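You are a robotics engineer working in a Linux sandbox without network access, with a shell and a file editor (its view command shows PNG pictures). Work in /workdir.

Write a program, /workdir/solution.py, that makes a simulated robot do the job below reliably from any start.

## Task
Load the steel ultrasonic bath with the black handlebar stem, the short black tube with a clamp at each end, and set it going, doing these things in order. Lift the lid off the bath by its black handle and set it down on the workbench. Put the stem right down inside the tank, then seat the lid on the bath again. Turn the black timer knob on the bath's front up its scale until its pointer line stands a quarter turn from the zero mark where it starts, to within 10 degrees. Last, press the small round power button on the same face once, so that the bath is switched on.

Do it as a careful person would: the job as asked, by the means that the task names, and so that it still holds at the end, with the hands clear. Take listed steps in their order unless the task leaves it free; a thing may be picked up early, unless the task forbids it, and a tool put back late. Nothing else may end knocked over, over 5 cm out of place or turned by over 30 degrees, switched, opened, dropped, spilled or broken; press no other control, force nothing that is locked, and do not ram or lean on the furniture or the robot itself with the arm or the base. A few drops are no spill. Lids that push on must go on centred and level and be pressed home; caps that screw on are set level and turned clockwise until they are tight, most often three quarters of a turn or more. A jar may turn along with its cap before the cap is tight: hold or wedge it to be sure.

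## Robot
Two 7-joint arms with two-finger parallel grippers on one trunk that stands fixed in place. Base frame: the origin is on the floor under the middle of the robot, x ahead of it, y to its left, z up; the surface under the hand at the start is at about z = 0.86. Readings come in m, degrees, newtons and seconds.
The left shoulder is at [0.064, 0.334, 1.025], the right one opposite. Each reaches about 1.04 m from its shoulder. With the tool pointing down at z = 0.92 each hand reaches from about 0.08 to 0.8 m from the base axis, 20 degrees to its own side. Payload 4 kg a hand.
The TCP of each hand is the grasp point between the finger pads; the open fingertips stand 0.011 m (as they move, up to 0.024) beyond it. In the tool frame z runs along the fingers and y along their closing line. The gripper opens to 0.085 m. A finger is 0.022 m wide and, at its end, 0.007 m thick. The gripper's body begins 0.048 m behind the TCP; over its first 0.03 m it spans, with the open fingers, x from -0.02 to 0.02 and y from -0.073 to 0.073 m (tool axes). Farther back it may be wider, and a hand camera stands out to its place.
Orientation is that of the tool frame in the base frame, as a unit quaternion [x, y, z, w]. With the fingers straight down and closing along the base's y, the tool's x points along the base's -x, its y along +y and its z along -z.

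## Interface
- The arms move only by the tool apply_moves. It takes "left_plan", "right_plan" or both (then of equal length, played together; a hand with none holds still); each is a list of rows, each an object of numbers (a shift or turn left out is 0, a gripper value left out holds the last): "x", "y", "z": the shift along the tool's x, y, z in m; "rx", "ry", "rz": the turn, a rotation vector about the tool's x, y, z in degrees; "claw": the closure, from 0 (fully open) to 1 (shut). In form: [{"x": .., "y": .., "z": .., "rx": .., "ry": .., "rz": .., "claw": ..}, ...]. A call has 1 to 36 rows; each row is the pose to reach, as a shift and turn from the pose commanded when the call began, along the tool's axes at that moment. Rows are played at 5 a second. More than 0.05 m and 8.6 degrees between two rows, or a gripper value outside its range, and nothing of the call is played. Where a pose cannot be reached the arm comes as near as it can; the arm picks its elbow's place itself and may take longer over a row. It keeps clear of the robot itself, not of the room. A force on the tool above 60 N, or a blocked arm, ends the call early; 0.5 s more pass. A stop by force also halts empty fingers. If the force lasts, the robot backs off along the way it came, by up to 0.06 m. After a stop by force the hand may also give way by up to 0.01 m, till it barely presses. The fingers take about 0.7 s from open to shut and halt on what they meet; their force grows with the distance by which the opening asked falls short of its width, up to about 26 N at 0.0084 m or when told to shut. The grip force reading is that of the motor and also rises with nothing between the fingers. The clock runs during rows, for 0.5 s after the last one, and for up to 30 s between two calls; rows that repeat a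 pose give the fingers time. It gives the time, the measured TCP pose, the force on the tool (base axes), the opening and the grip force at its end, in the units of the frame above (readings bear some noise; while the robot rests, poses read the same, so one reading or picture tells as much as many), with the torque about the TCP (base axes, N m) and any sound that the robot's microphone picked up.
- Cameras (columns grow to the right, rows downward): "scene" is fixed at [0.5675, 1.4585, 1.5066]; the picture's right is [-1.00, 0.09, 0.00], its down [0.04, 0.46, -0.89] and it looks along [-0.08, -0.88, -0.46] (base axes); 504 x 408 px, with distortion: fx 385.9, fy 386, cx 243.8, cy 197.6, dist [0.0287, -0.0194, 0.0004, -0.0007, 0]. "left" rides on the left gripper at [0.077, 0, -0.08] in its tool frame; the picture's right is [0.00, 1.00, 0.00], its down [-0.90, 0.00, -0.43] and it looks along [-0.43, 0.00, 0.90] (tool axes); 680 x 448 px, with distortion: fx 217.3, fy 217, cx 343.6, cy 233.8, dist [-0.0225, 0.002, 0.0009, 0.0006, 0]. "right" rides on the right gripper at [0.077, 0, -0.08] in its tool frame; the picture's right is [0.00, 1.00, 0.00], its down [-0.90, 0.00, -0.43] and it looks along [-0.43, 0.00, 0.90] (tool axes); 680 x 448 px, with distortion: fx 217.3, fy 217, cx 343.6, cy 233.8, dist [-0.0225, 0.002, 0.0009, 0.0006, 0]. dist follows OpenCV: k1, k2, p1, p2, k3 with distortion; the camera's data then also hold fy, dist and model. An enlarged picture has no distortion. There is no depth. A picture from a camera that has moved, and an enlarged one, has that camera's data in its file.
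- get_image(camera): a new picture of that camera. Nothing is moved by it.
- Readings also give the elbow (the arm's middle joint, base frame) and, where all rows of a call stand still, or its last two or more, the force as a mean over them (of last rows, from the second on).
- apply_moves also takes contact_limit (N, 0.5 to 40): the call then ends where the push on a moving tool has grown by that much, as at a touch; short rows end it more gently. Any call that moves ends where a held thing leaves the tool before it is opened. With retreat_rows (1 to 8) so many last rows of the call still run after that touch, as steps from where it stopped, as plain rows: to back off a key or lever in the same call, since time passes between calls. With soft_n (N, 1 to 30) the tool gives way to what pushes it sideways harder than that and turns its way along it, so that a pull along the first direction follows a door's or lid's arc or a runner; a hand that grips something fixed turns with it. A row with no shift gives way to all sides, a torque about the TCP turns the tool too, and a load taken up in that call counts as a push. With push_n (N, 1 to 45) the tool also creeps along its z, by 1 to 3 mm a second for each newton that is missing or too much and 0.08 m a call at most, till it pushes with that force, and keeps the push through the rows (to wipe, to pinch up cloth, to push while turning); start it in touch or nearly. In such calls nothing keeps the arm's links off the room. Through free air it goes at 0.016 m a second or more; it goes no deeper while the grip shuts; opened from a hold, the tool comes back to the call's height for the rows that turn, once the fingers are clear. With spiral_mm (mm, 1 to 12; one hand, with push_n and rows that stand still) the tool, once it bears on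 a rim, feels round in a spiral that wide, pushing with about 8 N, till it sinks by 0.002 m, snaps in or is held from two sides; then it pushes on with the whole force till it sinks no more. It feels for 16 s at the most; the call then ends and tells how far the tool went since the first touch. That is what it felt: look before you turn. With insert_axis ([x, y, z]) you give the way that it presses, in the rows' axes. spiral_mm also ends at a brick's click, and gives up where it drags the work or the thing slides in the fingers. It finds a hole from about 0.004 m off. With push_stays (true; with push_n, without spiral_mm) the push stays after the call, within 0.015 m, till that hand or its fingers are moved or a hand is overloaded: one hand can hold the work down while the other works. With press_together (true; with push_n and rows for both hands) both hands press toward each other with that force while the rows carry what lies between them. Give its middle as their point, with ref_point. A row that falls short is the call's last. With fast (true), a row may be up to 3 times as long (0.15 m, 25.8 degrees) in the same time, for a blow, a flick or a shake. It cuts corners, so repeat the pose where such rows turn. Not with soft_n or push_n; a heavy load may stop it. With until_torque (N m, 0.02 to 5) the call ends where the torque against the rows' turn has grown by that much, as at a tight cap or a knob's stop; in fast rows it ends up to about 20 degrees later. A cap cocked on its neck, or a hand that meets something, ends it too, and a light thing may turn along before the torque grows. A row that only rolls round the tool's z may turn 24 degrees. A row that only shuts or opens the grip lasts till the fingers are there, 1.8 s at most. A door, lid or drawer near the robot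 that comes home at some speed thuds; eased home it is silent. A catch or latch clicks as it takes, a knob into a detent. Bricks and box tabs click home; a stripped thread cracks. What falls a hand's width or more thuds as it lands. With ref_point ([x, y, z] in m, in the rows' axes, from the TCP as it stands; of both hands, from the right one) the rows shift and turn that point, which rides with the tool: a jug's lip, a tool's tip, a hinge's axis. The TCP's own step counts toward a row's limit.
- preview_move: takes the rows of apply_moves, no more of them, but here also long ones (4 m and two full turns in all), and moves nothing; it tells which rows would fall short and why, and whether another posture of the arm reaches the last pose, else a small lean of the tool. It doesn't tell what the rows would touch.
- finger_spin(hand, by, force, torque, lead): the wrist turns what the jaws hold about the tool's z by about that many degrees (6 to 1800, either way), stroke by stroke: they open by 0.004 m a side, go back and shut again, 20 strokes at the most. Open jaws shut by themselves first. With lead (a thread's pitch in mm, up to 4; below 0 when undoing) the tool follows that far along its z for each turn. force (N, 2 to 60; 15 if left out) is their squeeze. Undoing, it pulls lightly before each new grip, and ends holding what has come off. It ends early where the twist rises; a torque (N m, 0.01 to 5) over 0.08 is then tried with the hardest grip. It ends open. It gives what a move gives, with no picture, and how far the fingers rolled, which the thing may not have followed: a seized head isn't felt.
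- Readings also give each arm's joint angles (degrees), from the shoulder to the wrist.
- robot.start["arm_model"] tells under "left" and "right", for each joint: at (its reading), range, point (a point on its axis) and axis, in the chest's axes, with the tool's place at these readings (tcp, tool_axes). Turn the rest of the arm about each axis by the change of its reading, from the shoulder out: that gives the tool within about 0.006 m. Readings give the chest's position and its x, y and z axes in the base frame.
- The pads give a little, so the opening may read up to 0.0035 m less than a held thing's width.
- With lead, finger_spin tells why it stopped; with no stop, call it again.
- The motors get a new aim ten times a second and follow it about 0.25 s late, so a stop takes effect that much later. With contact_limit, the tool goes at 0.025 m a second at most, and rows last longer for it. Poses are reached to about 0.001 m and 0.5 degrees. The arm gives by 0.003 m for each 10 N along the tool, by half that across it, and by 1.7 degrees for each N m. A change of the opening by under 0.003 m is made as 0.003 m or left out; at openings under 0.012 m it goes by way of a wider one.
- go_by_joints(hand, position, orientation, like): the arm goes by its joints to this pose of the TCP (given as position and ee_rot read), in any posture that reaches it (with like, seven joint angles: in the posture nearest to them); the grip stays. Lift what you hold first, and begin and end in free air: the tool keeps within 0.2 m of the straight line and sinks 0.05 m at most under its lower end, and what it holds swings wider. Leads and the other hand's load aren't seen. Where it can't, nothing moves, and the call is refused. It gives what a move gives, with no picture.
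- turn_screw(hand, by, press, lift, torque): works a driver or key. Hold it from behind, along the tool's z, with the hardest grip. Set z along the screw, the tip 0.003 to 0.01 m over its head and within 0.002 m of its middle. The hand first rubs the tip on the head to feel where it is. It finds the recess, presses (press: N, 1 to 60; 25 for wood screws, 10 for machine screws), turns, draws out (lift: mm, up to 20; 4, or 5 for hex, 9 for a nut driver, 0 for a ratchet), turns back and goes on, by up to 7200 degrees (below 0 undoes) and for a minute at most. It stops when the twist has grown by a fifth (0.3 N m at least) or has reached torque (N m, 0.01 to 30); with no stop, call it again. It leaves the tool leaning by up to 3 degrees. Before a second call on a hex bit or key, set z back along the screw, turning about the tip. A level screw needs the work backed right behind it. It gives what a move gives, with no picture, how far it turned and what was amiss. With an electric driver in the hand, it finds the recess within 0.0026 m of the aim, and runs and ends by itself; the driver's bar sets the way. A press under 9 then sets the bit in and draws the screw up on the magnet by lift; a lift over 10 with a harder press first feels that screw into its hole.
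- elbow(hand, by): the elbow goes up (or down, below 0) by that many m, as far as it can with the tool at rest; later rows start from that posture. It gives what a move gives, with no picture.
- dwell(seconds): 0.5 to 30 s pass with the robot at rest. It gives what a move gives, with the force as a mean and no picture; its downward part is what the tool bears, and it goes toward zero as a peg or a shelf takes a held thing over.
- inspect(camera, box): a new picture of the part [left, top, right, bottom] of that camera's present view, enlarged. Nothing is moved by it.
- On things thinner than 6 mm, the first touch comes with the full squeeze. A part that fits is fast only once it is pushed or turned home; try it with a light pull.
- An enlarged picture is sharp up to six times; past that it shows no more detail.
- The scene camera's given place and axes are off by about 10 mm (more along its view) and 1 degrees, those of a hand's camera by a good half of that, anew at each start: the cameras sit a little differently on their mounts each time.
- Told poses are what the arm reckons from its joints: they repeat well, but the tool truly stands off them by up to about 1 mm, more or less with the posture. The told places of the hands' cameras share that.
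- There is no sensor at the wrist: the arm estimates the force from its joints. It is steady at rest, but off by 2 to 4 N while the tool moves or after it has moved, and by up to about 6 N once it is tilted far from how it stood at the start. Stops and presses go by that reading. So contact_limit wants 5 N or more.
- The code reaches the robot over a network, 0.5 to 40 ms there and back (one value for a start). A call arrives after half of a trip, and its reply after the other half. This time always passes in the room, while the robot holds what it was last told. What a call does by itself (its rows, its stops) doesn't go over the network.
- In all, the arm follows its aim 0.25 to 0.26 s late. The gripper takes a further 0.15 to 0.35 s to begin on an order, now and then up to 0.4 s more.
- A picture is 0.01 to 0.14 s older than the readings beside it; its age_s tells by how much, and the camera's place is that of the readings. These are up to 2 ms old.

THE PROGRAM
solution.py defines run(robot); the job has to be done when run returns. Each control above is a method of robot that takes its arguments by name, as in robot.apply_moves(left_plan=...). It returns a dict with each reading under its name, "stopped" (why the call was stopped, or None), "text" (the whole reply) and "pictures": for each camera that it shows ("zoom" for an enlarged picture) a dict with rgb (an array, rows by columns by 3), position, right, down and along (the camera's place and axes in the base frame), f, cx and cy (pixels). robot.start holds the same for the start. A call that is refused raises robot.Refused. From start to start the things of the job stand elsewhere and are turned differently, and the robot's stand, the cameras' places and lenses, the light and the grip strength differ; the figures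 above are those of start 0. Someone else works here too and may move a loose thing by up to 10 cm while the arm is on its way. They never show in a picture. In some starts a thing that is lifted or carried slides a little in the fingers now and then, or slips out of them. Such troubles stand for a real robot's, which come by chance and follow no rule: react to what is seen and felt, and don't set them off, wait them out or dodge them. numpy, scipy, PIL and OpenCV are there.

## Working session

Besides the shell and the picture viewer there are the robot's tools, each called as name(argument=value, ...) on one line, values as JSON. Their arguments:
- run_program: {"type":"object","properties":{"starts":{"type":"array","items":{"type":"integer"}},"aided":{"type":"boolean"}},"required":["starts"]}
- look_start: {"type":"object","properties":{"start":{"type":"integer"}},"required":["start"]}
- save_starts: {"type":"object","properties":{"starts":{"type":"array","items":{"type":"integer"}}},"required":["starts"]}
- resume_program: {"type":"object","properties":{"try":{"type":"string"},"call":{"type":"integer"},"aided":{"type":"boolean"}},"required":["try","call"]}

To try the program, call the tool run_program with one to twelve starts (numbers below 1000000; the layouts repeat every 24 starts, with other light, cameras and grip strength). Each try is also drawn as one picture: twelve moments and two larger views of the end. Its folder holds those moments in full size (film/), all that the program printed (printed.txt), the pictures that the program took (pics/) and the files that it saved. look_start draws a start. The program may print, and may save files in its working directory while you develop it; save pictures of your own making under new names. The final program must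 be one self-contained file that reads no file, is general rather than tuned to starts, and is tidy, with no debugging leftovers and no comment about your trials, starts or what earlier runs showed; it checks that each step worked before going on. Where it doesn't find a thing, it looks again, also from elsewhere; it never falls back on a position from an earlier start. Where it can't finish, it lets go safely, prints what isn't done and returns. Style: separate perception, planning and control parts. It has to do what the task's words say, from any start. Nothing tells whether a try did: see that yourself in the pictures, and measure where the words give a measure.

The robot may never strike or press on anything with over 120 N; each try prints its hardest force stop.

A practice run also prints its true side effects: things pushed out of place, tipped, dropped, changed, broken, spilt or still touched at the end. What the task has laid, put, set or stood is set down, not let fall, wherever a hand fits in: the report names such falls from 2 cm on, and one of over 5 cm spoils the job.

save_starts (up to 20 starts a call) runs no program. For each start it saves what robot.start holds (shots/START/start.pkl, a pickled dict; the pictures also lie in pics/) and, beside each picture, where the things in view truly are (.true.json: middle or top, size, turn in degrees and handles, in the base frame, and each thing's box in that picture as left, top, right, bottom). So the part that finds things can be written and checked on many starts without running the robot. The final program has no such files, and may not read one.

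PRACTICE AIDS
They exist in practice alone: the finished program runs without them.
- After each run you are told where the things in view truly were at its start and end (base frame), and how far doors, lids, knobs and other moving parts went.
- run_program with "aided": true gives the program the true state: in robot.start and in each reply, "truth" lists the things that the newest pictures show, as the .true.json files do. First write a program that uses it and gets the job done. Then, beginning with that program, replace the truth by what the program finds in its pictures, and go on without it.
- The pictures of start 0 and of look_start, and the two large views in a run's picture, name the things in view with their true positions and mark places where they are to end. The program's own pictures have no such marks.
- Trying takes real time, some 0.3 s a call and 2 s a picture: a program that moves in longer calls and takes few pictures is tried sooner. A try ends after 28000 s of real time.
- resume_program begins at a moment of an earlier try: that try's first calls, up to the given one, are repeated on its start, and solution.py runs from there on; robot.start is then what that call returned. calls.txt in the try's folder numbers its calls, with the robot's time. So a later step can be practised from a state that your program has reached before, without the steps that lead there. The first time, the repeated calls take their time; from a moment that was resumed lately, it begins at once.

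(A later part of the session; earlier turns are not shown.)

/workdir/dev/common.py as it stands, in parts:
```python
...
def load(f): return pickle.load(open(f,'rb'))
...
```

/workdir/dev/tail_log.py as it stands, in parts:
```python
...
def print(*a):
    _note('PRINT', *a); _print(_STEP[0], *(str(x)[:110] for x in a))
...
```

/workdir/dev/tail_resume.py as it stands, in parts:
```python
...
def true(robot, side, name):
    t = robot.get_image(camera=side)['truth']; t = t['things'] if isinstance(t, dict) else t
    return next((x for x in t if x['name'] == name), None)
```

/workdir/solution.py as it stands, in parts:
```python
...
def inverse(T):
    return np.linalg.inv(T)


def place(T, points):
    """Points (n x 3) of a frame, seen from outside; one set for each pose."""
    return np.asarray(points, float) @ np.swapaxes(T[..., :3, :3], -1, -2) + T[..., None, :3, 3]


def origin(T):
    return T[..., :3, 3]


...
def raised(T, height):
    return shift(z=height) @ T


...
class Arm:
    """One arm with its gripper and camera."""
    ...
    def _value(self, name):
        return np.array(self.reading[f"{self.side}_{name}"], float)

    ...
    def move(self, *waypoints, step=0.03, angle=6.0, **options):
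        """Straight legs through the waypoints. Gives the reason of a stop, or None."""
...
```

resume_program(try="027_start15", call=76, aided=true)

```text
start 15: the program ran to its end; ended at 171 s after 6 calls; force stops 0; side effects: none; picture: runs/030_start15/film.png
truly, at the start (base frame, m): bath lid middle [0.733, -0.337, 1.056], turned -108.0 degrees; plywood workbench top [0.65, 0.4, 0.86], turned -90.0 degrees; handlebar stem middle [0.365, -0.114, 0.881], turned -24.0 degrees; ultrasonic bath middle [0.733, -0.337, 0.95], turned -108.0 degrees; ultrasonic bath timer knob middle [0.631, -0.34, 0.892], turned to 0.0 degrees (shut 0.0, open 270.0); ultrasonic bath power button middle [0.619, -0.4, 0.886], slid to -0.0 (shut 0.0, open 0.002); thickness gauge plunger middle [0.4, -0.27, 1.01], slid to -0.0 (shut 0.0, open 0.03); thickness gauge power button middle [0.38, -0.292, 0.955], slid to -0.0 (shut 0.0, open 0.003); nail brush middle [0.3, 0.3, 0.877], turned 0.0 degrees; feeler arm middle [0.551, -0.53, 1.025], turned to 105.0 degrees (shut -3.0, open 105.0); brake rotor middle [0.566, 0.225, 0.861], turned -90.0 degrees
truly, at the end (base frame, m): bath lid middle [0.569, -0.031, 0.876], turned -31.0 degrees; plywood workbench top [0.65, 0.4, 0.86], turned -90.0 degrees; handlebar stem middle [0.74, -0.331, 0.941], turned -104.0 degrees; ultrasonic bath middle [0.733, -0.337, 0.95], turned -108.0 degrees; ultrasonic bath cord middle [0.968, -0.333, 0.901]; shock pump handle middle [1.0, -0.13, 1.102], slid to 0.0 (shut 0.0, open 0.09); ultrasonic bath plug middle [1.097, -0.34, 1.02], turned -90.0 degrees; thickness gauge plunger middle [0.4, -0.27, 1.01], slid to -0.0 (shut 0.0, open 0.03); glazed brake pad middle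 [0.4, 0.47, 0.862], turned -90.0 degrees; worn out brake pad middle [0.4, 0.4, 0.862], turned -90.0 degrees; nail brush middle [0.3, 0.3, 0.877], turned 0.0 degrees; spray bottle middle [0.98, 0.022, 0.995], turned -90.0 degrees; rags drawer middle [0.436, -0.361, 0.746], slid to 0.0 (shut 0.0, open 0.36); sponge middle [0.5, 0.7, 0.876]; spray bottle trigger middle [0.98, 0.059, 1.085], turned to -0.0 degrees (shut 0.0, open 20.0)
truly, parts that move: ultrasonic bath timer knob turns from 0 (shut) to 270 (open) degrees: 0 at the start, 0 to 0 on the way, 0 at the end; ultrasonic bath power button slides from 0 (shut) to 2 (open) mm: -0 at the start, -0 to -0 on the way, -0 at the end; thickness gauge plunger slides from 0 (shut) to 30 (open) mm: -0 at the start, -0 to -0 on the way, -0 at the end; thickness gauge power button slides from 0 (shut) to 3 (open) mm: -0 at the start, -0 to -0 on the way, -0 at the end; feeler arm turns from -3 (shut) to 105 (open) degrees: 105 at the start, 105 to 105 on the way, 105 at the end; shock pump handle slides from 0 (shut) to 90 (open) mm: 0 at the start, 0 to 0 on the way, 0 at the end; rags drawer slides from 0 (shut) to 360 (open) mm: 0 at the start, 0 to 0 on the way, 0 at the end; spray bottle trigger turns from 0 (shut) to 20 (open) degrees: -0 at the start, -0 to -0 on the way, -0 at the end
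lowered tool [-31.3   2.3 131.2] F [0.  0.9 4.6] open 0.0307 25.7 ('stem', array([  1.7,   3.9, 109. ]), 24, [0.919, 1.019])
eased tool [-30.5   2.1 131.1] F [-0.3 -0.2  0.5] open 0.0307 3.8 ('stem', array([  2.9,   3.3, 109. ]), 24, [0.919, 1.019])
open tool [-31.3   3.  131.8] F [-1.6  0.5  1.1] open 0.0365 0.1 ('stem', array([-6.6,  3.4, 81. ]), 0, [0.92, 0.962])
```

```bash
cd /workdir; for r in 13 16 42; do echo == $r; sed -n '/STEP take_off_lid/,/STEP stem_is_in/p' runs/027_start$r/notes.txt | grep -v "picture\|way to look\|-> \|felt" | cut -c1-150; done; cat /tmp/mc1.txt
```

```text
== 13
STEP take_off_lid 59.3 calls 23
    way to carry the lid: 33 ways, merit 4.3, end [ 624.2 -125.3  937. ] y-104.6 t144.0 [   8.   41.    9.   30.    5.   74. -108.] 
    fit_edges 0.98 [ 844.8 -333.6 1040.1] y-105.2 t0.0  moved [0.3 0.7 0. ] y-0.0 t0.0
    fit_edges 0.99 [ 844.  -333.5 1040.1] y-105.2 t0.0  moved [ 0.1 -0.8  0. ] y-0.0 t0.0
    pinch 0.008 [ 1.9  1.3 -0.1]
    stop (call 35) stopped in row 6 (right hand): the held thing left the tool; the commanded pose is now the measured one
PRINT Trouble: the held thing has slipped out.
STEP lid_is_off 79.6 calls 37
    search_lid 0.34 [ 947.2 -305.   860.1] y-102.5 t0.0  
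    search_lid 0.90 [ 849.2 -333.7 1040.1] y-104.1 t0.0  
STEP take_off_lid 84.5 calls 42
    way to carry the lid: 33 ways, merit 4.3, end [ 624.2 -125.3  937. ] y-104.6 t144.0 [   7.   42.   10.   29.    3.   75. -106.] 
    fit_edges 0.98 [ 849.7 -334.4 1040.1] y-104.1 t0.0  moved [0.6 0.6 0. ] y-0.0 t0.0
    fit_edges 0.99 [ 849.5 -334.9 1040.1] y-104.1 t0.0  moved [ 0.5 -0.1  0. ] y-0.0 t0.0
    pinch 0.0076 [0.3 1.4 0.2]
    stop (call 55) stopped in row 6 (right hand): the held thing left the tool; the commanded pose is now the measured one
PRINT Trouble: the held thing has slipped out.
STEP lid_is_off 104.4 calls 57
    search_lid 0.26 [ 955.7 -327.6  860.1] y-102.5 t0.0  
    search_lid 0.89 [ 858.8 -336.5 1040.1] y-102.9 t0.0  
STEP take_off_lid 109.6 calls 62
    way to carry the lid: 25 ways, merit 4.3, end [ 624.2 -125.3  937. ] y-104.6 t144.0 [   6.   44.   11.   25.    1.   76. -104.] 
    fit_edges 0.98 [ 858.4 -336.9 1040.1] y-102.9 t0.0  moved [ 0.4 -0.3  0. ] y0.0 t0.0
    fit_edges 0.96 [ 858.4 -337.  1040.1] y-102.9 t0.0  moved [0.1 0.1 0. ] y0.0 t0.0
    pinch 0.008 [1.5 1.1 0.7]
    stop (call 76) stopped in row 6 (right hand): the held thing left the tool; the commanded pose is now the measured one
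PRINT Trouble: the held thing has slipped out.
STEP lid_is_off 132.1 calls 78
    search_lid 0.40 [ 754.4 -443.   860.1] y-101.2 t0.0  
    search_lid 0.81 [ 865.6 -339.6 1040.1] y-101.7 t0.0  
STEP take_off_lid 137.2 calls 83
    way to carry the lid: 25 ways, merit 4.3, end [ 624.2 -125.3  937. ] y-104.6 t144.0 [   5.   44.    9.   24.    1.   77. -102.] 
    fit_edges 0.99 [ 865.5 -340.1 1040.1] y-101.7 t0.0  moved [ 0.5 -0.   0. ] y-0.0 t0.0
    fit_edges 0.98 [ 865.9 -339.8 1040.1] y-101.7 t0.0  moved [-0.4  0.3  0. ] y-0.0 t0.0
    pinch 0.008 [-0.8  0.   0.2]
    stop (call 98) stopped in row 14 (right hand): the force on the tool changed by as much as was asked; the commanded pose now lies on the row's lin
    lowered: above the planned end by -0.3 [2.2 0.8 5.4] [ 0.08  0.22 -0.33]
STEP lid_is_off 171.9 calls 102
    search_lid 0.97 [ 660.1 -133.9  860.1] y-103.8 t0.0  
    search_lid 0.00 [0. 0. 0.] y0.0 t0.0  
STEP stem_is_in 182.2 calls 109
== 16
STEP take_off_lid 59.1 calls 23
    way to carry the lid: 45 ways, merit 5.8, end [636.9 -76.8 942.6] y-117.8 t157.7 [   2.   40.    4.   25.   -1.   92. -120.] 
    fit_edges 1.00 [ 768.8 -332.3 1040. ] y-122.1 t0.0  moved [1.3 0.3 0. ] y-0.0 t0.0
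    fit_edges 0.99 [ 768.9 -332.2 1040. ] y-122.1 t0.0  moved [-0.2  0.1  0. ] y-0.0 t0.0
    pinch 0.0075 [-2.6  0.3  1.1]
    stop (call 35) stopped in row 5 (right hand): the held thing left the tool; the commanded pose is now the measured one
PRINT Trouble: the held thing has slipped out.
STEP lid_is_off 81.9 calls 37
    search_lid 0.29 [ 578.6 -548.5  860. ] y-88.7 t0.0  
    search_lid 0.94 [ 772.7 -332.3 1040. ] y-121.5 t0.0  
STEP take_off_lid 88.9 calls 42
    way to carry the lid: 45 ways, merit 5.6, end [635.4 -63.5 940.2] y-121.3 t152.0 [  16.   42.   32.   26.   -8.   91. -120.] 
    fit_edges 0.96 [ 772.8 -333.7 1040. ] y-121.5 t0.0  moved [1.1 0.8 0. ] y-0.0 t0.0
    fit_edges 0.96 [ 772.4 -333.8 1040. ] y-121.5 t0.0  moved [ 0.2 -0.3  0. ] y-0.0 t0.0
    pinch 0.0075 [-2.9 -1.8  1.3]
    stop (call 58) stopped in row 13 (right hand): the force on the tool changed by as much as was asked; the commanded pose now lies on the row's lin
    lowered: above the planned end by -0.1 [-2.6  0.6  4.9] [-0.4  -0.19 -0.06]
STEP lid_is_off 124.6 calls 62
    search_lid 0.90 [660.2 -77.8 860. ] y-120.1 t0.0  
    search_lid 0.00 [0. 0. 0.] y0.0 t0.0  
STEP stem_is_in 135.5 calls 69
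== 42
STEP take_off_lid 60.0 calls 23
    way to carry the lid: 36 ways, merit 10.9, end [531.7 -97.3 941.8] y-89.0 t160.0 [  9.  40.   3.  25.   1.  95. -96.] 
    fit_edges 0.97 [ 770.4 -240.9 1039.9] y-89.5 t0.0  moved [0.1 0.6 0. ] y-0.0 t0.0
    fit_edges 0.99 [ 770.1 -241.1 1039.9] y-89.5 t0.0  moved [ 0.3 -0.3  0. ] y-0.0 t0.0
    pinch 0.0076 [ 0.2 -2.2  1. ]
    stop (call 38) stopped in row 19 (right hand): the held thing left the tool; the commanded pose is now the measured one
    heard (call 38) thud
PRINT Trouble: the held thing has slipped out.
STEP lid_is_off 87.9 calls 40
    search_lid 0.96 [566.3 -97.9 859.9] y-88.9 t0.0  
    search_lid 0.00 [0. 0. 0.] y0.0 t0.0  
STEP stem_is_in 95.1 calls 45
020_start8 [429.  -9.] -68 0 clutter 100 | stem 16 4 merit -57 low 117 18s
027_start13 [ 454. -182.] 18 0 clutter 59 | stem 8 12 merit -75 low 120 13s
019_start3 [ 349. -104.] 104 0 clutter 27 | stem 9 9 merit -77 low 117 19s
019_start24 [299. -35.] -79 0 clutter 100 | stem 18 4 merit -56 low 117 18s
020_start8 [421.  -0.] 6 0 clutter 86 | stem 16 12 merit -49 low 110 19s
020_start8 [ 289. -168.] 41 1 clutter 100 | stem 18 10 merit -55 low 116 29s
027_start21 [323. -82.] -158 1 clutter 100 | stem 19 12 merit -59 low 116 34s
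027_start42 [ 403. -181.] -86 0 clutter 16 | stem 18 12 merit -81 low 116 23s
020_start4 [ 287. -214.] 128 0 clutter 60 | stem 6 12 merit -52 low 111 12s
027_start23 [ 440. -124.] -81 0 clutter 73 | stem 16 10 merit -57 low 117 20s
027_start42 [ 420. -175.] -92 0 clutter 22 | stem 18 12 merit -83 low 120 22s
019_start24 [331. -29.] -157 0 clutter 100 | stem 14 4 merit -57 low 117 14s
027_start21 [352. -33.] 69 1 clutter 100 | stem 11 12 merit -53 low 114 17s
027_start22 [ 384. -177.] -86 1 clutter 24 | stem 10 11 merit -96 low 122 21s
```

```bash
cd /workdir; sed -n 30,37p runs/027_start13/calls.txt; cat src/*.py dev/tail_resume.py > solution.py; cat >> solution.py <<'EOF'
def run(robot):
    d = _pk.load(open('/workdir/runs/027_start13/log.pkl', 'rb')); robot.start = {**d['start'], **dict(robot.start)}
    arm = Arm(robot, d['log'][-1]['side']); np.set_printoptions(precision=4, suppress=True)
    def tell(tag):
        t = true(robot, arm.side, 'bath lid')
        c = np.array(t['centre']) if t else None
        print(tag, arm.reading['time_s'], 'tool', np.round(1000*origin(inverse(d['bath']) @ arm.tool),1), 'F', arm.force, 'open', arm.opening, arm._value('grip_force'),
              None if t is None else ('lid', np.round(1000*place(inverse(d['bath']), [c])[0],1), t.get('tilt'), t.get('foot_top_z')))
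    tell('pinched')
    for k in range(7):
        s = arm.move(raised(arm.tool, 0.008)); tell('up ' + str(s)[:30])
        if s: break
EOF
```

```text
30 71.5 s dwell
31 71.5 s get_image
32 72.5 s apply_moves
33 74.0 s apply_moves
34 75.3 s apply_moves
35 76.8 s apply_moves
36 78.3 s dwell
37 79.6 s apply_moves
```

resume_program(try="027_start13", call=34, aided=true)

```text
start 13: the program ran to its end; ended at 78 s after 5 calls; force stops 0; side effects: none; picture: runs/031_start13/film.png
truly, at the start (base frame, m): bath lid middle [0.845, -0.334, 1.056], turned -105.0 degrees; plywood workbench top [0.7, 0.35, 0.86], turned -90.0 degrees; handlebar stem middle [0.425, -0.13, 0.881], turned 29.0 degrees; ultrasonic bath middle [0.845, -0.334, 0.95], turned -105.0 degrees; ultrasonic bath timer knob middle [0.743, -0.342, 0.892], turned to 0.0 degrees (shut 0.0, open 270.0); ultrasonic bath power button middle [0.733, -0.402, 0.886], slid to -0.0 (shut 0.0, open 0.002); thickness gauge plunger middle [0.45, -0.32, 1.01], slid to -0.0 (shut 0.0, open 0.03); thickness gauge power button middle [0.43, -0.342, 0.955], slid to -0.0 (shut 0.0, open 0.003); nail brush middle [0.35, 0.25, 0.877], turned 0.0 degrees
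truly, at the end (base frame, m): bath lid middle [0.85, -0.337, 1.056], turned -104.0 degrees; plywood workbench top [0.7, 0.35, 0.86], turned -90.0 degrees; handlebar stem middle [0.425, -0.13, 0.881], turned 29.0 degrees; ultrasonic bath middle [0.845, -0.334, 0.95], turned -105.0 degrees; ultrasonic bath timer knob middle [0.743, -0.342, 0.892], turned to 0.0 degrees (shut 0.0, open 270.0); ultrasonic bath power button middle [0.733, -0.402, 0.886], slid to -0.0 (shut 0.0, open 0.002); shock pump handle middle [1.05, -0.18, 1.102], slid to 0.0 (shut 0.0, open 0.09); ultrasonic bath cord middle [1.061, -0.345, 0.893]; ultrasonic bath plug middle [1.147, -0.39, 1.02], turned -90.0 degrees; feeler arm middle [0.601, -0.58, 1.025], turned to 105.0 degrees (shut -3.0, open 105.0); spray bottle middle [1.03, -0.028, 0.995], turned -90.0 degrees; wire brush middle [1.103, -0.519, 1.334], turned 0.0 degrees; spray bottle trigger middle [1.03, 0.009, 1.085], turned to -0.0 degrees (shut 0.0, open 20.0); thickness gauge plunger middle [0.45, -0.32, 1.01], slid to -0.0 (shut 0.0, open 0.03); glazed brake pad middle [0.45, 0.42, 0.862], turned -90.0 degrees; greasy sprocket middle [0.73, -0.67, 0.861], turned -90.0 degrees
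truly, parts that move: ultrasonic bath timer knob turns from 0 (shut) to 270 (open) degrees: 0 at the start, 0 to 0 on the way, 0 at the end; ultrasonic bath power button slides from 0 (shut) to 2 (open) mm: -0 at the start, -0 to -0 on the way, -0 at the end; thickness gauge plunger slides from 0 (shut) to 30 (open) mm: -0 at the start, -0 to -0 on the way, -0 at the end; thickness gauge power button slides from 0 (shut) to 3 (open) mm: -0 at the start, -0 to -0 on the way, -0 at the end; feeler arm turns from -3 (shut) to 105 (open) degrees: 105 at the start, 105 to 105 on the way, 105 at the end; run-out handwheel turns from 0 (shut) to 360 (open) degrees: 60 at the start, 60 to 60 on the way, 60 at the end; run-out zero button slides from 0 (shut) to 3 (open) mm: -0 at the start, -0 to -0 on the way, -0 at the end; rotors drawer slides from 0 (shut) to 360 (open) mm: 0 at the start, 0 to 0 on the way, 0 at the end
pinched 75.3 tool [  0.1  -7.1 217. ] F [ 1.9  1.3 -0.1] open 0.008 43.8 ('lid', array([  0.5,   0.3, 195.9]), 0, [1.04, 1.071])
up None 76.9 tool [ -0.2  -7.4 225.8] F [ 0.9 -0.2 -2.5] open 0.0076 44.0 ('lid', array([  0.5,   0.3, 204.9]), 0, [1.049, 1.081])
up stopped in row 1 (right hand): 78.0 tool [  0.1  -7.9 234.4] F [0.1 1.5 0.5] open 0.0 34.7 ('lid', array([  1.8,   6.9, 195.9]), 0, [1.04, 1.071])
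```

```bash
cd /workdir && ls && wc -l src/*.py && grep -c NONE /tmp/mc1.txt; wc -l /tmp/mc1.txt; tail -5 /tmp/mc1.txt; ps aux | grep python | head
```

```text
cache
dev
pics
runs
shots
solution.py
src
src_v1
src_v2
src_v3
start0
view
  151 src/10_base.py
  148 src/20_shapes.py
  108 src/30_view.py
   56 src/35_calib.py
  177 src/40_match.py
  187 src/50_things.py
   87 src/55_room.py
  101 src/60_kin.py
  370 src/65_plan.py
  135 src/70_arm.py
  119 src/75_hand.py
  170 src/78_scout.py
  186 src/80_job.py
 1995 total
0
22 /tmp/mc1.txt
019_start25 [509. -12.] -112 0 clutter 100 | stem 18 12 merit -57 low 117 17s
027_start42 [ 387. -168.] 171 0 clutter 77 | stem 18 4 merit -61 low 120 16s
020_start5 [ 303. -158.] 176 0 clutter 47 | stem 8 12 merit -84 low 121 10s
027_start17 [443. -82.] 180 0 clutter 76 | stem 29 12 merit -52 low 111 30s
027_start21 [ 435. -135.] 110 0 clutter 20 | stem 12 12 merit -73 low 115 21s
agent     5112  0.0  0.0   4320  2652 ?        S    01:44   0:00 grep python
```

```bash
cd /workdir && cat src/80_job.py
```

```text
# =============================================================================
# The job
# =============================================================================

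class Job:
    """The steps of the job: for each a look that tells whether it is done, and an act that does it."""

    TRIES, MOST_PRESSES = 10, 3
    QUARTER_TURN = 90.0

    def __init__(self, scout):
        self.scout, self.hand, self.arm, self.world = scout, scout.hand, scout.arm, scout.world
        self.pointer = None
        self.presses = 0

    def steps(self):
        return ((self.lid_is_off, self.take_off_lid), (self.stem_is_in, self.load_stem),
                (self.lid_is_seated, self.seat_lid), (self.timer_is_set, self.turn_knob),
                (self.bath_is_on, self.press_button))

    def achieve(self, is_done, act):
        """Look and act by turns till the look shows that the step is done. Tells whether it came to that."""
        map_in_doubt = False
        for tries_left in range(self.TRIES, -1, -1):
            try:
                if map_in_doubt:
                    self.scout.survey_again()
                    map_in_doubt = False
                if is_done():
                    return True
                if tries_left:
                    act()
            except Trouble as trouble:
                print(f"Trouble: {trouble}.")
                map_in_doubt = map_in_doubt or isinstance(trouble, MapTrouble)
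                self.get_clear()
        return False

    def get_clear(self):
        for _ in range(3):
            try:
                return self.hand.recover()
            except Trouble as trouble:
                print(f"Trouble in getting clear: {trouble}.")
        return self.hand.give_up()

    # ------------------------------------------------------------------------- the lid

    def lid_is_off(self):
        return self.scout.find_lid()[2, 3] < self.world.bench + 0.01

    def take_off_lid(self):
        self.carry_lid(parking_places(self.world))

    def nearest_seat(self):
        seat = self.world.seat
        return seat @ turn(Z, 180 * round(wrap(yaw_of(self.world.lid) - yaw_of(seat)) / 180))

    def lid_is_seated(self):
        return displacement(self.scout.find_lid(), self.nearest_seat(), rectangle(LID_HALF, 0.0)) < 0.006

    def seat_lid(self):
        if self.world.lid[2, 3] > self.world.bench + 0.01:
            self.scout.survey_again()
        self.carry_lid([self.nearest_seat()])

    def carry_lid(self, targets):
        arm, hand, world = self.arm, self.hand, self.world
        hand.withdraw()
        arm.set_opening(HANDLE_OPENING)
        way = hand.begin(ways_for_lid(arm.chain, world, world.lid, targets), "carry the lid")
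        arm.go(way.waypoints[1])
        self.scout.watch_lid()
        _, near, on, lifted, over, close, down, _ = lid_waypoints(arm.chain, world, world.lid, *way.detail)
        hand.take(near, on, (0.004, 0.012))
        hand.carry(raised(arm.tool, 0.012), lifted, step=0.01)
        hand.carry(over, raised(down, min(0.06, over[2, 3] - down[2, 3])), step=0.02, angle=4.0)
        target = way.detail[1]
        try:
            hand.feel_along([arm.tool, close], 0.0, step=0.005)
            arm.go_exactly(close)
            hand.set_down([down], 0.006, step=0.0015, limit=6)
        except Trouble:
            world.blocked.append(origin(target))
            raise
        world.lid = target

    # ------------------------------------------------------------------------- the stem

    def stem_is_in(self):
        return lies_in_tank(self.scout.find_stem(), self.world.bath)

    def load_stem(self):
        arm, hand, world = self.arm, self.hand, self.world
        way = hand.begin(ways_for_stem(arm.chain, world, arm.joints), "carry the stem")
        grip, opening, across, descent = way.detail
        self.pick_up_stem(grip, opening, *way.waypoints[1:3])
        hand.carry(*across)
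        self.scout.check_open_bath(arm.look())
        tools = world.bath @ descent @ grip
        hand.way_out = tools[::-1]
        hand.lower(tools, 0.025)
        hand.let_go()
        world.stem = world.stem._replace(pose=raised(world.bath, TANK_FLOOR))

    def pick_up_stem(self, grip, opening, near, expected):
        self.arm.set_opening(opening)
        self.arm.go(near)
        self.scout.watch_stem()
        on, width = self.world.stem.pose @ grip, self.world.stem.shape.width_at(grip)
        self.hand.take(pose(origin(near) - origin(expected)) @ on, on, (width - 0.005, width + 0.005))
        self.hand.carry(raised(on, STEM_LIFT), step=0.012)
        self.scout.check_held_stem(grip)

    # ------------------------------------------------------------------------- the knob and the button

    def timer_is_set(self):
        self.pointer, _ = self.scout.read_panel()
        return abs(self.pointer - self.QUARTER_TURN) < 5

    def turn_knob(self):
        arm, hand, world = self.arm, self.hand, self.world
        angle = self.QUARTER_TURN - self.pointer
        hand.withdraw()
        arm.set_opening(KNOB_OPENING)
        way = hand.begin(ways_to_knob(arm.chain, world, min(abs(angle), 45)), "the knob")
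        grip, middle, span = way.detail
        strokes = int(np.ceil((abs(angle) - 2) / span))
        swing = on_knob(world.bath, grip, middle + np.linspace(-0.5, 0.5, 8) * angle / strokes)
        _, over, near, on = way.waypoints[:4]
        hand.way_out = [on, near, over]
        arm.go_exactly(over, near, step=0.015)
        hand.close_in(on)
        for _ in range(strokes):
            arm.go_exactly(swing[0])
            try:
                arm.pinch(0.015, 0.028)
                arm.go(*swing[1:], angle=3.0)
            finally:
                arm.set_opening(KNOB_OPENING)
            arm.go(on)

    def bath_is_on(self):
        return self.scout.read_panel()[1]

    def press_button(self):
        """One press. After one that did not take, the next goes a little deeper and harder."""
        arm, hand, world = self.arm, self.hand, self.world
        if self.presses == self.MOST_PRESSES:
            raise Trouble("the button does not switch the bath on")
        hand.withdraw()
        arm.set_opening(0.0)
        way = hand.begin(ways_to_button(arm.chain, world), "the button")
        inward, more = world.bath[:3, 1], self.presses
        ready = pose(-0.007 * inward) @ way.waypoints[-1]
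        hand.way_out = way.waypoints[:0:-1]
        arm.go_exactly(*way.waypoints[1:3], ready, step=0.015)
        depth = 0.016 + 0.002 * more
        depths = np.r_[np.linspace(0, depth, 17)[1:], depth - 0.005, depth - 0.01, depth - 0.015]
        self.presses += 1
        arm.play(inverse(arm.tool) @ pose(depths[:, None] * inward) @ ready, contact_limit=7 + 2 * more, retreat_rows=3)


STEP_NAMES = ("taking the lid off", "putting the stem into the tank", "seating the lid", "setting the timer",
              "switching the bath on")


def begin_job(robot):
    arms = [Arm(robot, side) for side in ("left", "right")]
    for aside in (0.0, 0.07, -0.07):
        try:
            return Job(survey(arms, aside))
        except Trouble as trouble:
            print(f"Trouble: {trouble}.")
    return None


def run(robot):
    job, done = begin_job(robot), 0
    if job is not None:
        for is_done, act in job.steps():
            if not job.achieve(is_done, act):
                break
            done += 1
        job.get_clear()
    print(f"Not done: {', '.join(STEP_NAMES[done:])}." if STEP_NAMES[done:] else "The job is done.")
```

```bash
cd /workdir && cat src/10_base.py src/70_arm.py src/75_hand.py
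```

```text
"""Load the ultrasonic bath with the handlebar stem, set its timer and switch it on.

Parts of this file: geometry, shapes, perception, planning, control, the job.
Poses are 4 x 4 matrices (or stacks of them) in the base frame; lengths are in
metres and angles in degrees unless a comment says otherwise.
"""
from collections import namedtuple
from functools import lru_cache
from itertools import combinations, cycle, product

import cv2
import numpy as np
from scipy import ndimage
from scipy.optimize import least_squares
from scipy.spatial.transform import Rotation


class Trouble(Exception):
    """A step did not work out."""


class MapTrouble(Trouble):
    """The bath is not where the map has it, or the map shows no way."""


# =============================================================================
# Geometry
# =============================================================================

X, Y, Z = np.eye(3)


def unit(v):
    v = np.asarray(v, float)
    return v / np.maximum(np.linalg.norm(v, axis=-1, keepdims=True), 1e-12)


def pose(position=(0.0, 0.0, 0.0), rotation=np.eye(3)):
    position, rotation = np.asarray(position, float), np.asarray(rotation, float)
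    T = np.zeros(np.broadcast_shapes(position.shape[:-1], rotation.shape[:-2]) + (4, 4))
    T[..., :3, :3], T[..., :3, 3], T[..., 3, 3] = rotation, position, 1.0
    return T


def shift(x=0.0, y=0.0, z=0.0):
    return pose(np.stack(np.broadcast_arrays(x, y, z), -1))


def spin(vectors):
    """The pure turn by these rotation vectors (radians)."""
    vectors = np.asarray(vectors, float)
    matrices = Rotation.from_rotvec(vectors.reshape(-1, 3)).as_matrix()
    return pose(rotation=matrices.reshape(vectors.shape[:-1] + (3, 3)))


def turn(axis, degrees):
    return spin(np.radians(np.asarray(degrees, float))[..., None] * axis)


def flat_pose(x, y, z, yaw):
    return shift(x, y, z) @ turn(Z, yaw)


def inverse(T):
    return np.linalg.inv(T)


def place(T, points):
    """Points (n x 3) of a frame, seen from outside; one set for each pose."""
    return np.asarray(points, float) @ np.swapaxes(T[..., :3, :3], -1, -2) + T[..., None, :3, 3]


def origin(T):
    return T[..., :3, 3]


def rotation_vector(T):
    """The turn of each pose, in radians."""
    vectors = Rotation.from_matrix(T[..., :3, :3].reshape(-1, 3, 3)).as_rotvec()
    return vectors.reshape(T.shape[:-2] + (3,))


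def gap(A, B):
    """Distance and angle between two poses."""
    step = inverse(A) @ B
    return (np.linalg.norm(origin(step), axis=-1),
            np.degrees(np.linalg.norm(rotation_vector(step), axis=-1)))


def displacement(A, B, points):
    """The farthest that any of a thing's points lies apart between two of its poses."""
    return np.linalg.norm(place(A, points) - place(B, points), axis=-1).max()


def bearing(v):
    return np.degrees(np.arctan2(v[..., 1], v[..., 0]))


def yaw_of(T):
    return bearing(T[..., :3, 0])


def wrap(degrees, period=360.0):
    return (degrees + period / 2) % period - period / 2


def raised(T, height):
    return shift(z=height) @ T


def at_height(T, z):
    return raised(T, z - T[2, 3])


def between(start, end, share):
    """The poses at these shares of the straight leg from the start to the end."""
    leg, share = inverse(start) @ end, np.asarray(share)[..., None]
    return start @ pose(share * origin(leg)) @ spin(share * rotation_vector(leg))


def densify(poses, step=0.03, angle=6.0):
    """Evenly spaced poses along straight legs through the given ones."""
    dense = [poses[0]]
    for start, end in zip(poses[:-1], poses[1:]):
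        distance, degrees = gap(start, end)
        count = max(1, int(np.ceil(max(distance / step, degrees / angle))))
        dense.extend(between(start, end, np.arange(1, count + 1) / count))
    return np.array(dense)


def along(corners, spacing, closed=False):
    """Points along a polyline, no farther apart than the spacing."""
    corners = np.asarray(corners, float)
    if closed:
        corners = np.vstack([corners, corners[:1]])
    legs = [np.linspace(a, b, int(np.ceil(np.linalg.norm(b - a) / spacing)) + 1)[:-1]
            for a, b in zip(corners[:-1], corners[1:])]
    return np.vstack(legs if closed else legs + [corners[-1:]])


def circle(centre, a, b, radius, count):
    angles = np.linspace(0, 2 * np.pi, count, endpoint=False)[:, None]
    return np.asarray(centre) + radius * (np.cos(angles) * a + np.sin(angles) * b)


def box_distance(points, low, high):
    """Signed distance from an upright box."""
    beyond = np.maximum(np.subtract(low, points), np.subtract(points, high))
    return np.linalg.norm(np.maximum(beyond, 0), axis=-1) + np.minimum(beyond.max(-1), 0)


# =============================================================================
# Control
# =============================================================================

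class Arm:
    """One arm with its gripper and camera."""

    MOST_ROWS = 36

    def __init__(self, robot, side):
        self.robot, self.side = robot, side
        self.reading = robot.start
        self.mount = Mount()
        chest = pose(robot.start["chest position"], np.transpose(robot.start["chest axes"]))
        self.chain = Chain(robot.start["arm_model"][side], chest)

    def _value(self, name):
        return np.array(self.reading[f"{self.side}_{name}"], float)

    @property
    def tool(self):
        return pose(self._value("position"), Rotation.from_quat(self._value("ee_rot")).as_matrix())

    @property
    def joints(self):
        return np.radians(self._value("joint angles"))

    @property
    def opening(self):
        return float(self._value("width"))

    @property
    def force(self):
        return self._value("force")

    def view_of(self, picture):
        return View(picture, self.mount, self.tool, min(self.opening, FULL_OPENING))

    def look(self):
        return self.view_of(self.robot.get_image(camera=self.side)["pictures"][self.side])

    def look_closer(self, view, points):
        """An enlarged picture of the part of the present view that holds these points."""
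        pixels = view.project(points)[0]
        middle = (pixels.min(0) + pixels.max(0)) / 2
        half = view.size / 2 * np.clip((np.ptp(pixels, axis=0) / view.size).max(), 0.17, 1.0)
        middle = np.clip(middle, half, view.size - half)
        box = [int(v) for v in (*(middle - half), *(middle + half))]
        return self.view_of(self.robot.inspect(camera=self.side, box=box)["pictures"]["zoom"])

    def wait(self, seconds=0.6):
        self.reading = self.robot.dwell(seconds=seconds)

    def _plan(self, steps, opening=None):
        """Rows for poses that are given relative to the tool."""
        rows = [dict(zip(("x", "y", "z", "rx", "ry", "rz"), map(float, (*origin(T), *np.degrees(rotation_vector(T))))))
                for T in steps]
        if opening is not None:
            for row in rows:
                row["claw"] = float(np.clip(1 - opening / FULL_OPENING, 0, 1))
        return {f"{self.side}_plan": rows}

    def play(self, steps, opening=None, **options):
        """One call of rows. Gives the reason of a stop, or None."""
        try:
            self.reading = self.robot.apply_moves(**self._plan(steps, opening), **options)
        except self.robot.Refused as refusal:
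            raise Trouble(f"a move was refused ({refusal})") from refusal
        return self.reading["stopped"]

    def nudge(self, height):
        """Shift the aim up or down a little, whether or not the tool can follow."""
        self.play([inverse(self.tool) @ raised(self.tool, height)] * 2)

    def set_opening(self, opening):
        if abs(opening - self.opening) > 0.002:
            self.play([np.eye(4)], opening)

    def pinch(self, least, most):
        """Shut the fingers on something whose width lies in this range."""
        self.set_opening(0.0)
        if not least < self.opening < most:
            raise Trouble(f"the fingers shut to {1000 * self.opening:.0f} mm")

    def move(self, *waypoints, step=0.03, angle=6.0, **options):
        """Straight legs through the waypoints. Gives the reason of a stop, or None."""
        path = densify([self.tool, *waypoints], step, angle)[1:]
        while len(path):
            steps = inverse(self.tool) @ path[:self.MOST_ROWS]
            too_far = np.flatnonzero(gap(np.eye(4), steps)[1] > 120)
            count = too_far[0] if len(too_far) else len(steps)
            stop = self.play(steps[:count], **options)
            distance, degrees = gap(self.tool, path[count - 1])
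            if stop or distance > 0.012 or degrees > 2.5:
                return stop or "the arm fell short"
            path = path[count:]
        return None

    def go(self, *waypoints, **options):
        """A move that has to arrive."""
        stop = self.move(*waypoints, **options)
        if stop:
            raise Trouble(stop)

    def go_exactly(self, *waypoints, **options):
        self.go(*waypoints, **options)
        for _ in range(2):
            distance, degrees = gap(self.tool, waypoints[-1])
            if distance > 0.0008 or degrees > 0.5:
                self.go(waypoints[-1])

    def travel(self, goal, posture):
        """Go to a pose by the joints, in about this posture. Tells whether the robot could."""
        try:
            self.reading = self.robot.go_by_joints(
                hand=self.side, position=origin(goal).tolist(),
                orientation=Rotation.from_matrix(goal[:3, :3]).as_quat().tolist(),
                like=np.degrees(posture).tolist())
        except self.robot.Refused:
            return False
        if self.reading["stopped"]:
            raise Trouble(self.reading["stopped"])
        return True

    def travel_high(self, goal):
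        """Travel to a pose high over the bench. Tells whether the arm got there."""
        postures = self.chain.postures_for([goal], self.joints, lambda points: points[..., 2] - BENCH_HEIGHT - 0.2)
        return any(self.travel(goal, posture) for posture, _ in postures[:3])

    def can_follow(self, waypoints):
        """Whether the robot says that it reaches all these poses from here."""
        reply = self.robot.preview_move(**self._plan(inverse(self.tool) @ np.array(waypoints)))
        return "every row is in reach" in reply["text"]


class Hand:
    """The working arm among the things on the bench. It keeps in mind how to get out again."""

    PRESS = 0.004  # how far the arm pushes on when a lowered thing has touched
    SLACK_GRIP = 0.0015  # asked to shut by this much, the fingers just hold a thing

    def __init__(self, arm, world):
        self.arm, self.world = arm, world
        self.way_out = []  # poses that lead back out of a tight place
        self.way_back = []  # poses that lead to where the held thing was taken from
        self.lost_at = None  # where a thing has slipped out of the fingers

    def withdraw(self):
        """Back out the way the hand came, and up to travelling height."""
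        if len(self.way_out):
            self.arm.go(*self._rest_of(self.way_out), step=0.015, angle=4.0)
        self.way_out = []
        high = self.arm.chain.within_reach(self.world.at_travel_height(self.arm.tool))
        if gap(self.arm.tool, high)[0] > 0.02:
            self.arm.go(high)

    def _rest_of(self, path):
        """The waypoints of a path that still lie ahead of the tool."""
        legs = np.array([gap(self.arm.tool, densify(leg, 0.002))[0].min() for leg in zip(path[:-1], path[1:])])
        return list(path[1 + np.flatnonzero(legs < legs.min() + 0.001)[-1]:])

    def begin(self, ways, purpose):
        """Travel to the beginning of the best way that the arm can follow."""
        self.withdraw()
        for way, posture in choose(self.arm.chain, self.world, self.arm.joints, ways):
            if self.arm.travel(way.waypoints[0], posture) and self.arm.can_follow(way.waypoints[1:]):
                return way
        raise MapTrouble(f"the arm has no way to {purpose}")

    def carry(self, *waypoints, **options):
        """Move on, with the held thing if there is one. Gives the reason of a stop, or None."""
        if self.way_back:
            self.way_back[:0] = waypoints[::-1]
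        stop = self.arm.move(*waypoints, **options)
        if self.has_lost_its_load() or "left the tool" in (stop or ""):
            raise Trouble("the held thing has slipped out")
        if stop and "contact_limit" not in options:
            raise Trouble(stop)
        return stop

    def feel_along(self, path, near_enough, step=0.004, limit=8):
        """Follow the rest of a path gently. Tells whether a touch near its end stopped the tool."""
        for _ in range(3):
            stop = self.carry(*self._rest_of(path), step=step, angle=2.0, contact_limit=limit)
            if not stop or gap(self.arm.tool, path[-1])[0] < near_enough:
                return bool(stop)
        raise Trouble("something is in the way")

    def close_in(self, goal):
        """The last stretch towards a grip."""
        if self.feel_along([self.arm.tool, goal], 0.004):
            self.arm.go(backed(self.arm.tool, 0.0015))

    def take(self, near, on, widths):
        """Come from the pose near and grip a thing at the pose on."""
        loose = self.arm.opening
        self.arm.go_exactly(pose((origin(near) - origin(on)) * 0.4) @ on)
        self.way_out = [on, near]
        self.close_in(on)
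        try:
            self.arm.pinch(*widths)
        except Trouble:
            self.arm.set_opening(loose)
            raise
        self.way_out, self.way_back = [], [on]

    def has_lost_its_load(self):
        return bool(self.way_back) and self.arm.opening < 0.003

    def lower(self, waypoints, early, **options):
        """Lower the held thing till it bears firmly, which may be this much before the last waypoint."""
        path = [self.arm.tool, *waypoints, raised(waypoints[-1], -0.008)]
        for _ in range(3):
            if not self.feel_along(path, early + 0.008, **options):
                return
            touched = self.arm.tool
            self.arm.nudge(-self.PRESS)
            if touched[2, 3] - self.arm.tool[2, 3] < self.PRESS / 2:
                return

    def let_go(self):
        """Slacken the grip, so that the thing can swing down onto what bears it, and then open a little."""
        width, self.way_back = self.arm.opening, []
        if width > 0.015:
            self.arm.play([np.eye(4)], width - self.SLACK_GRIP)
        self.arm.set_opening(width + RELEASE_PLAY)
        self.arm.wait()

    def set_down(self, waypoints, early, **options):
        """Lower the held thing, take the push off it, let it go and be ready to back off."""
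        self.lower(waypoints, early, **options)
        self.arm.nudge(self.PRESS)
        self.let_go()
        self.way_out = [self.arm.tool, backed(self.arm.tool, 0.05)]

    def recover(self):
        """Lay back what is held and get clear."""
        if self.way_back:
            self.arm.wait(1.0)
        if self.has_lost_its_load():
            self.way_back, self.lost_at = [], origin(self.arm.tool)
        if self.way_back:
            self.set_down(self._rest_of(self.way_back), 0.1, limit=10)
        self.withdraw()

    def give_up(self):
        """With no way left: set what is held on what lies under it, and rise."""
        if self.way_back and not self.has_lost_its_load():
            self.arm.move(at_height(self.arm.tool, self.world.bench), step=0.004, contact_limit=8)
            self.let_go()
        self.way_out, self.way_back = [], []
        self.arm.move(raised(self.arm.tool, 0.1), step=0.004, contact_limit=15)
```

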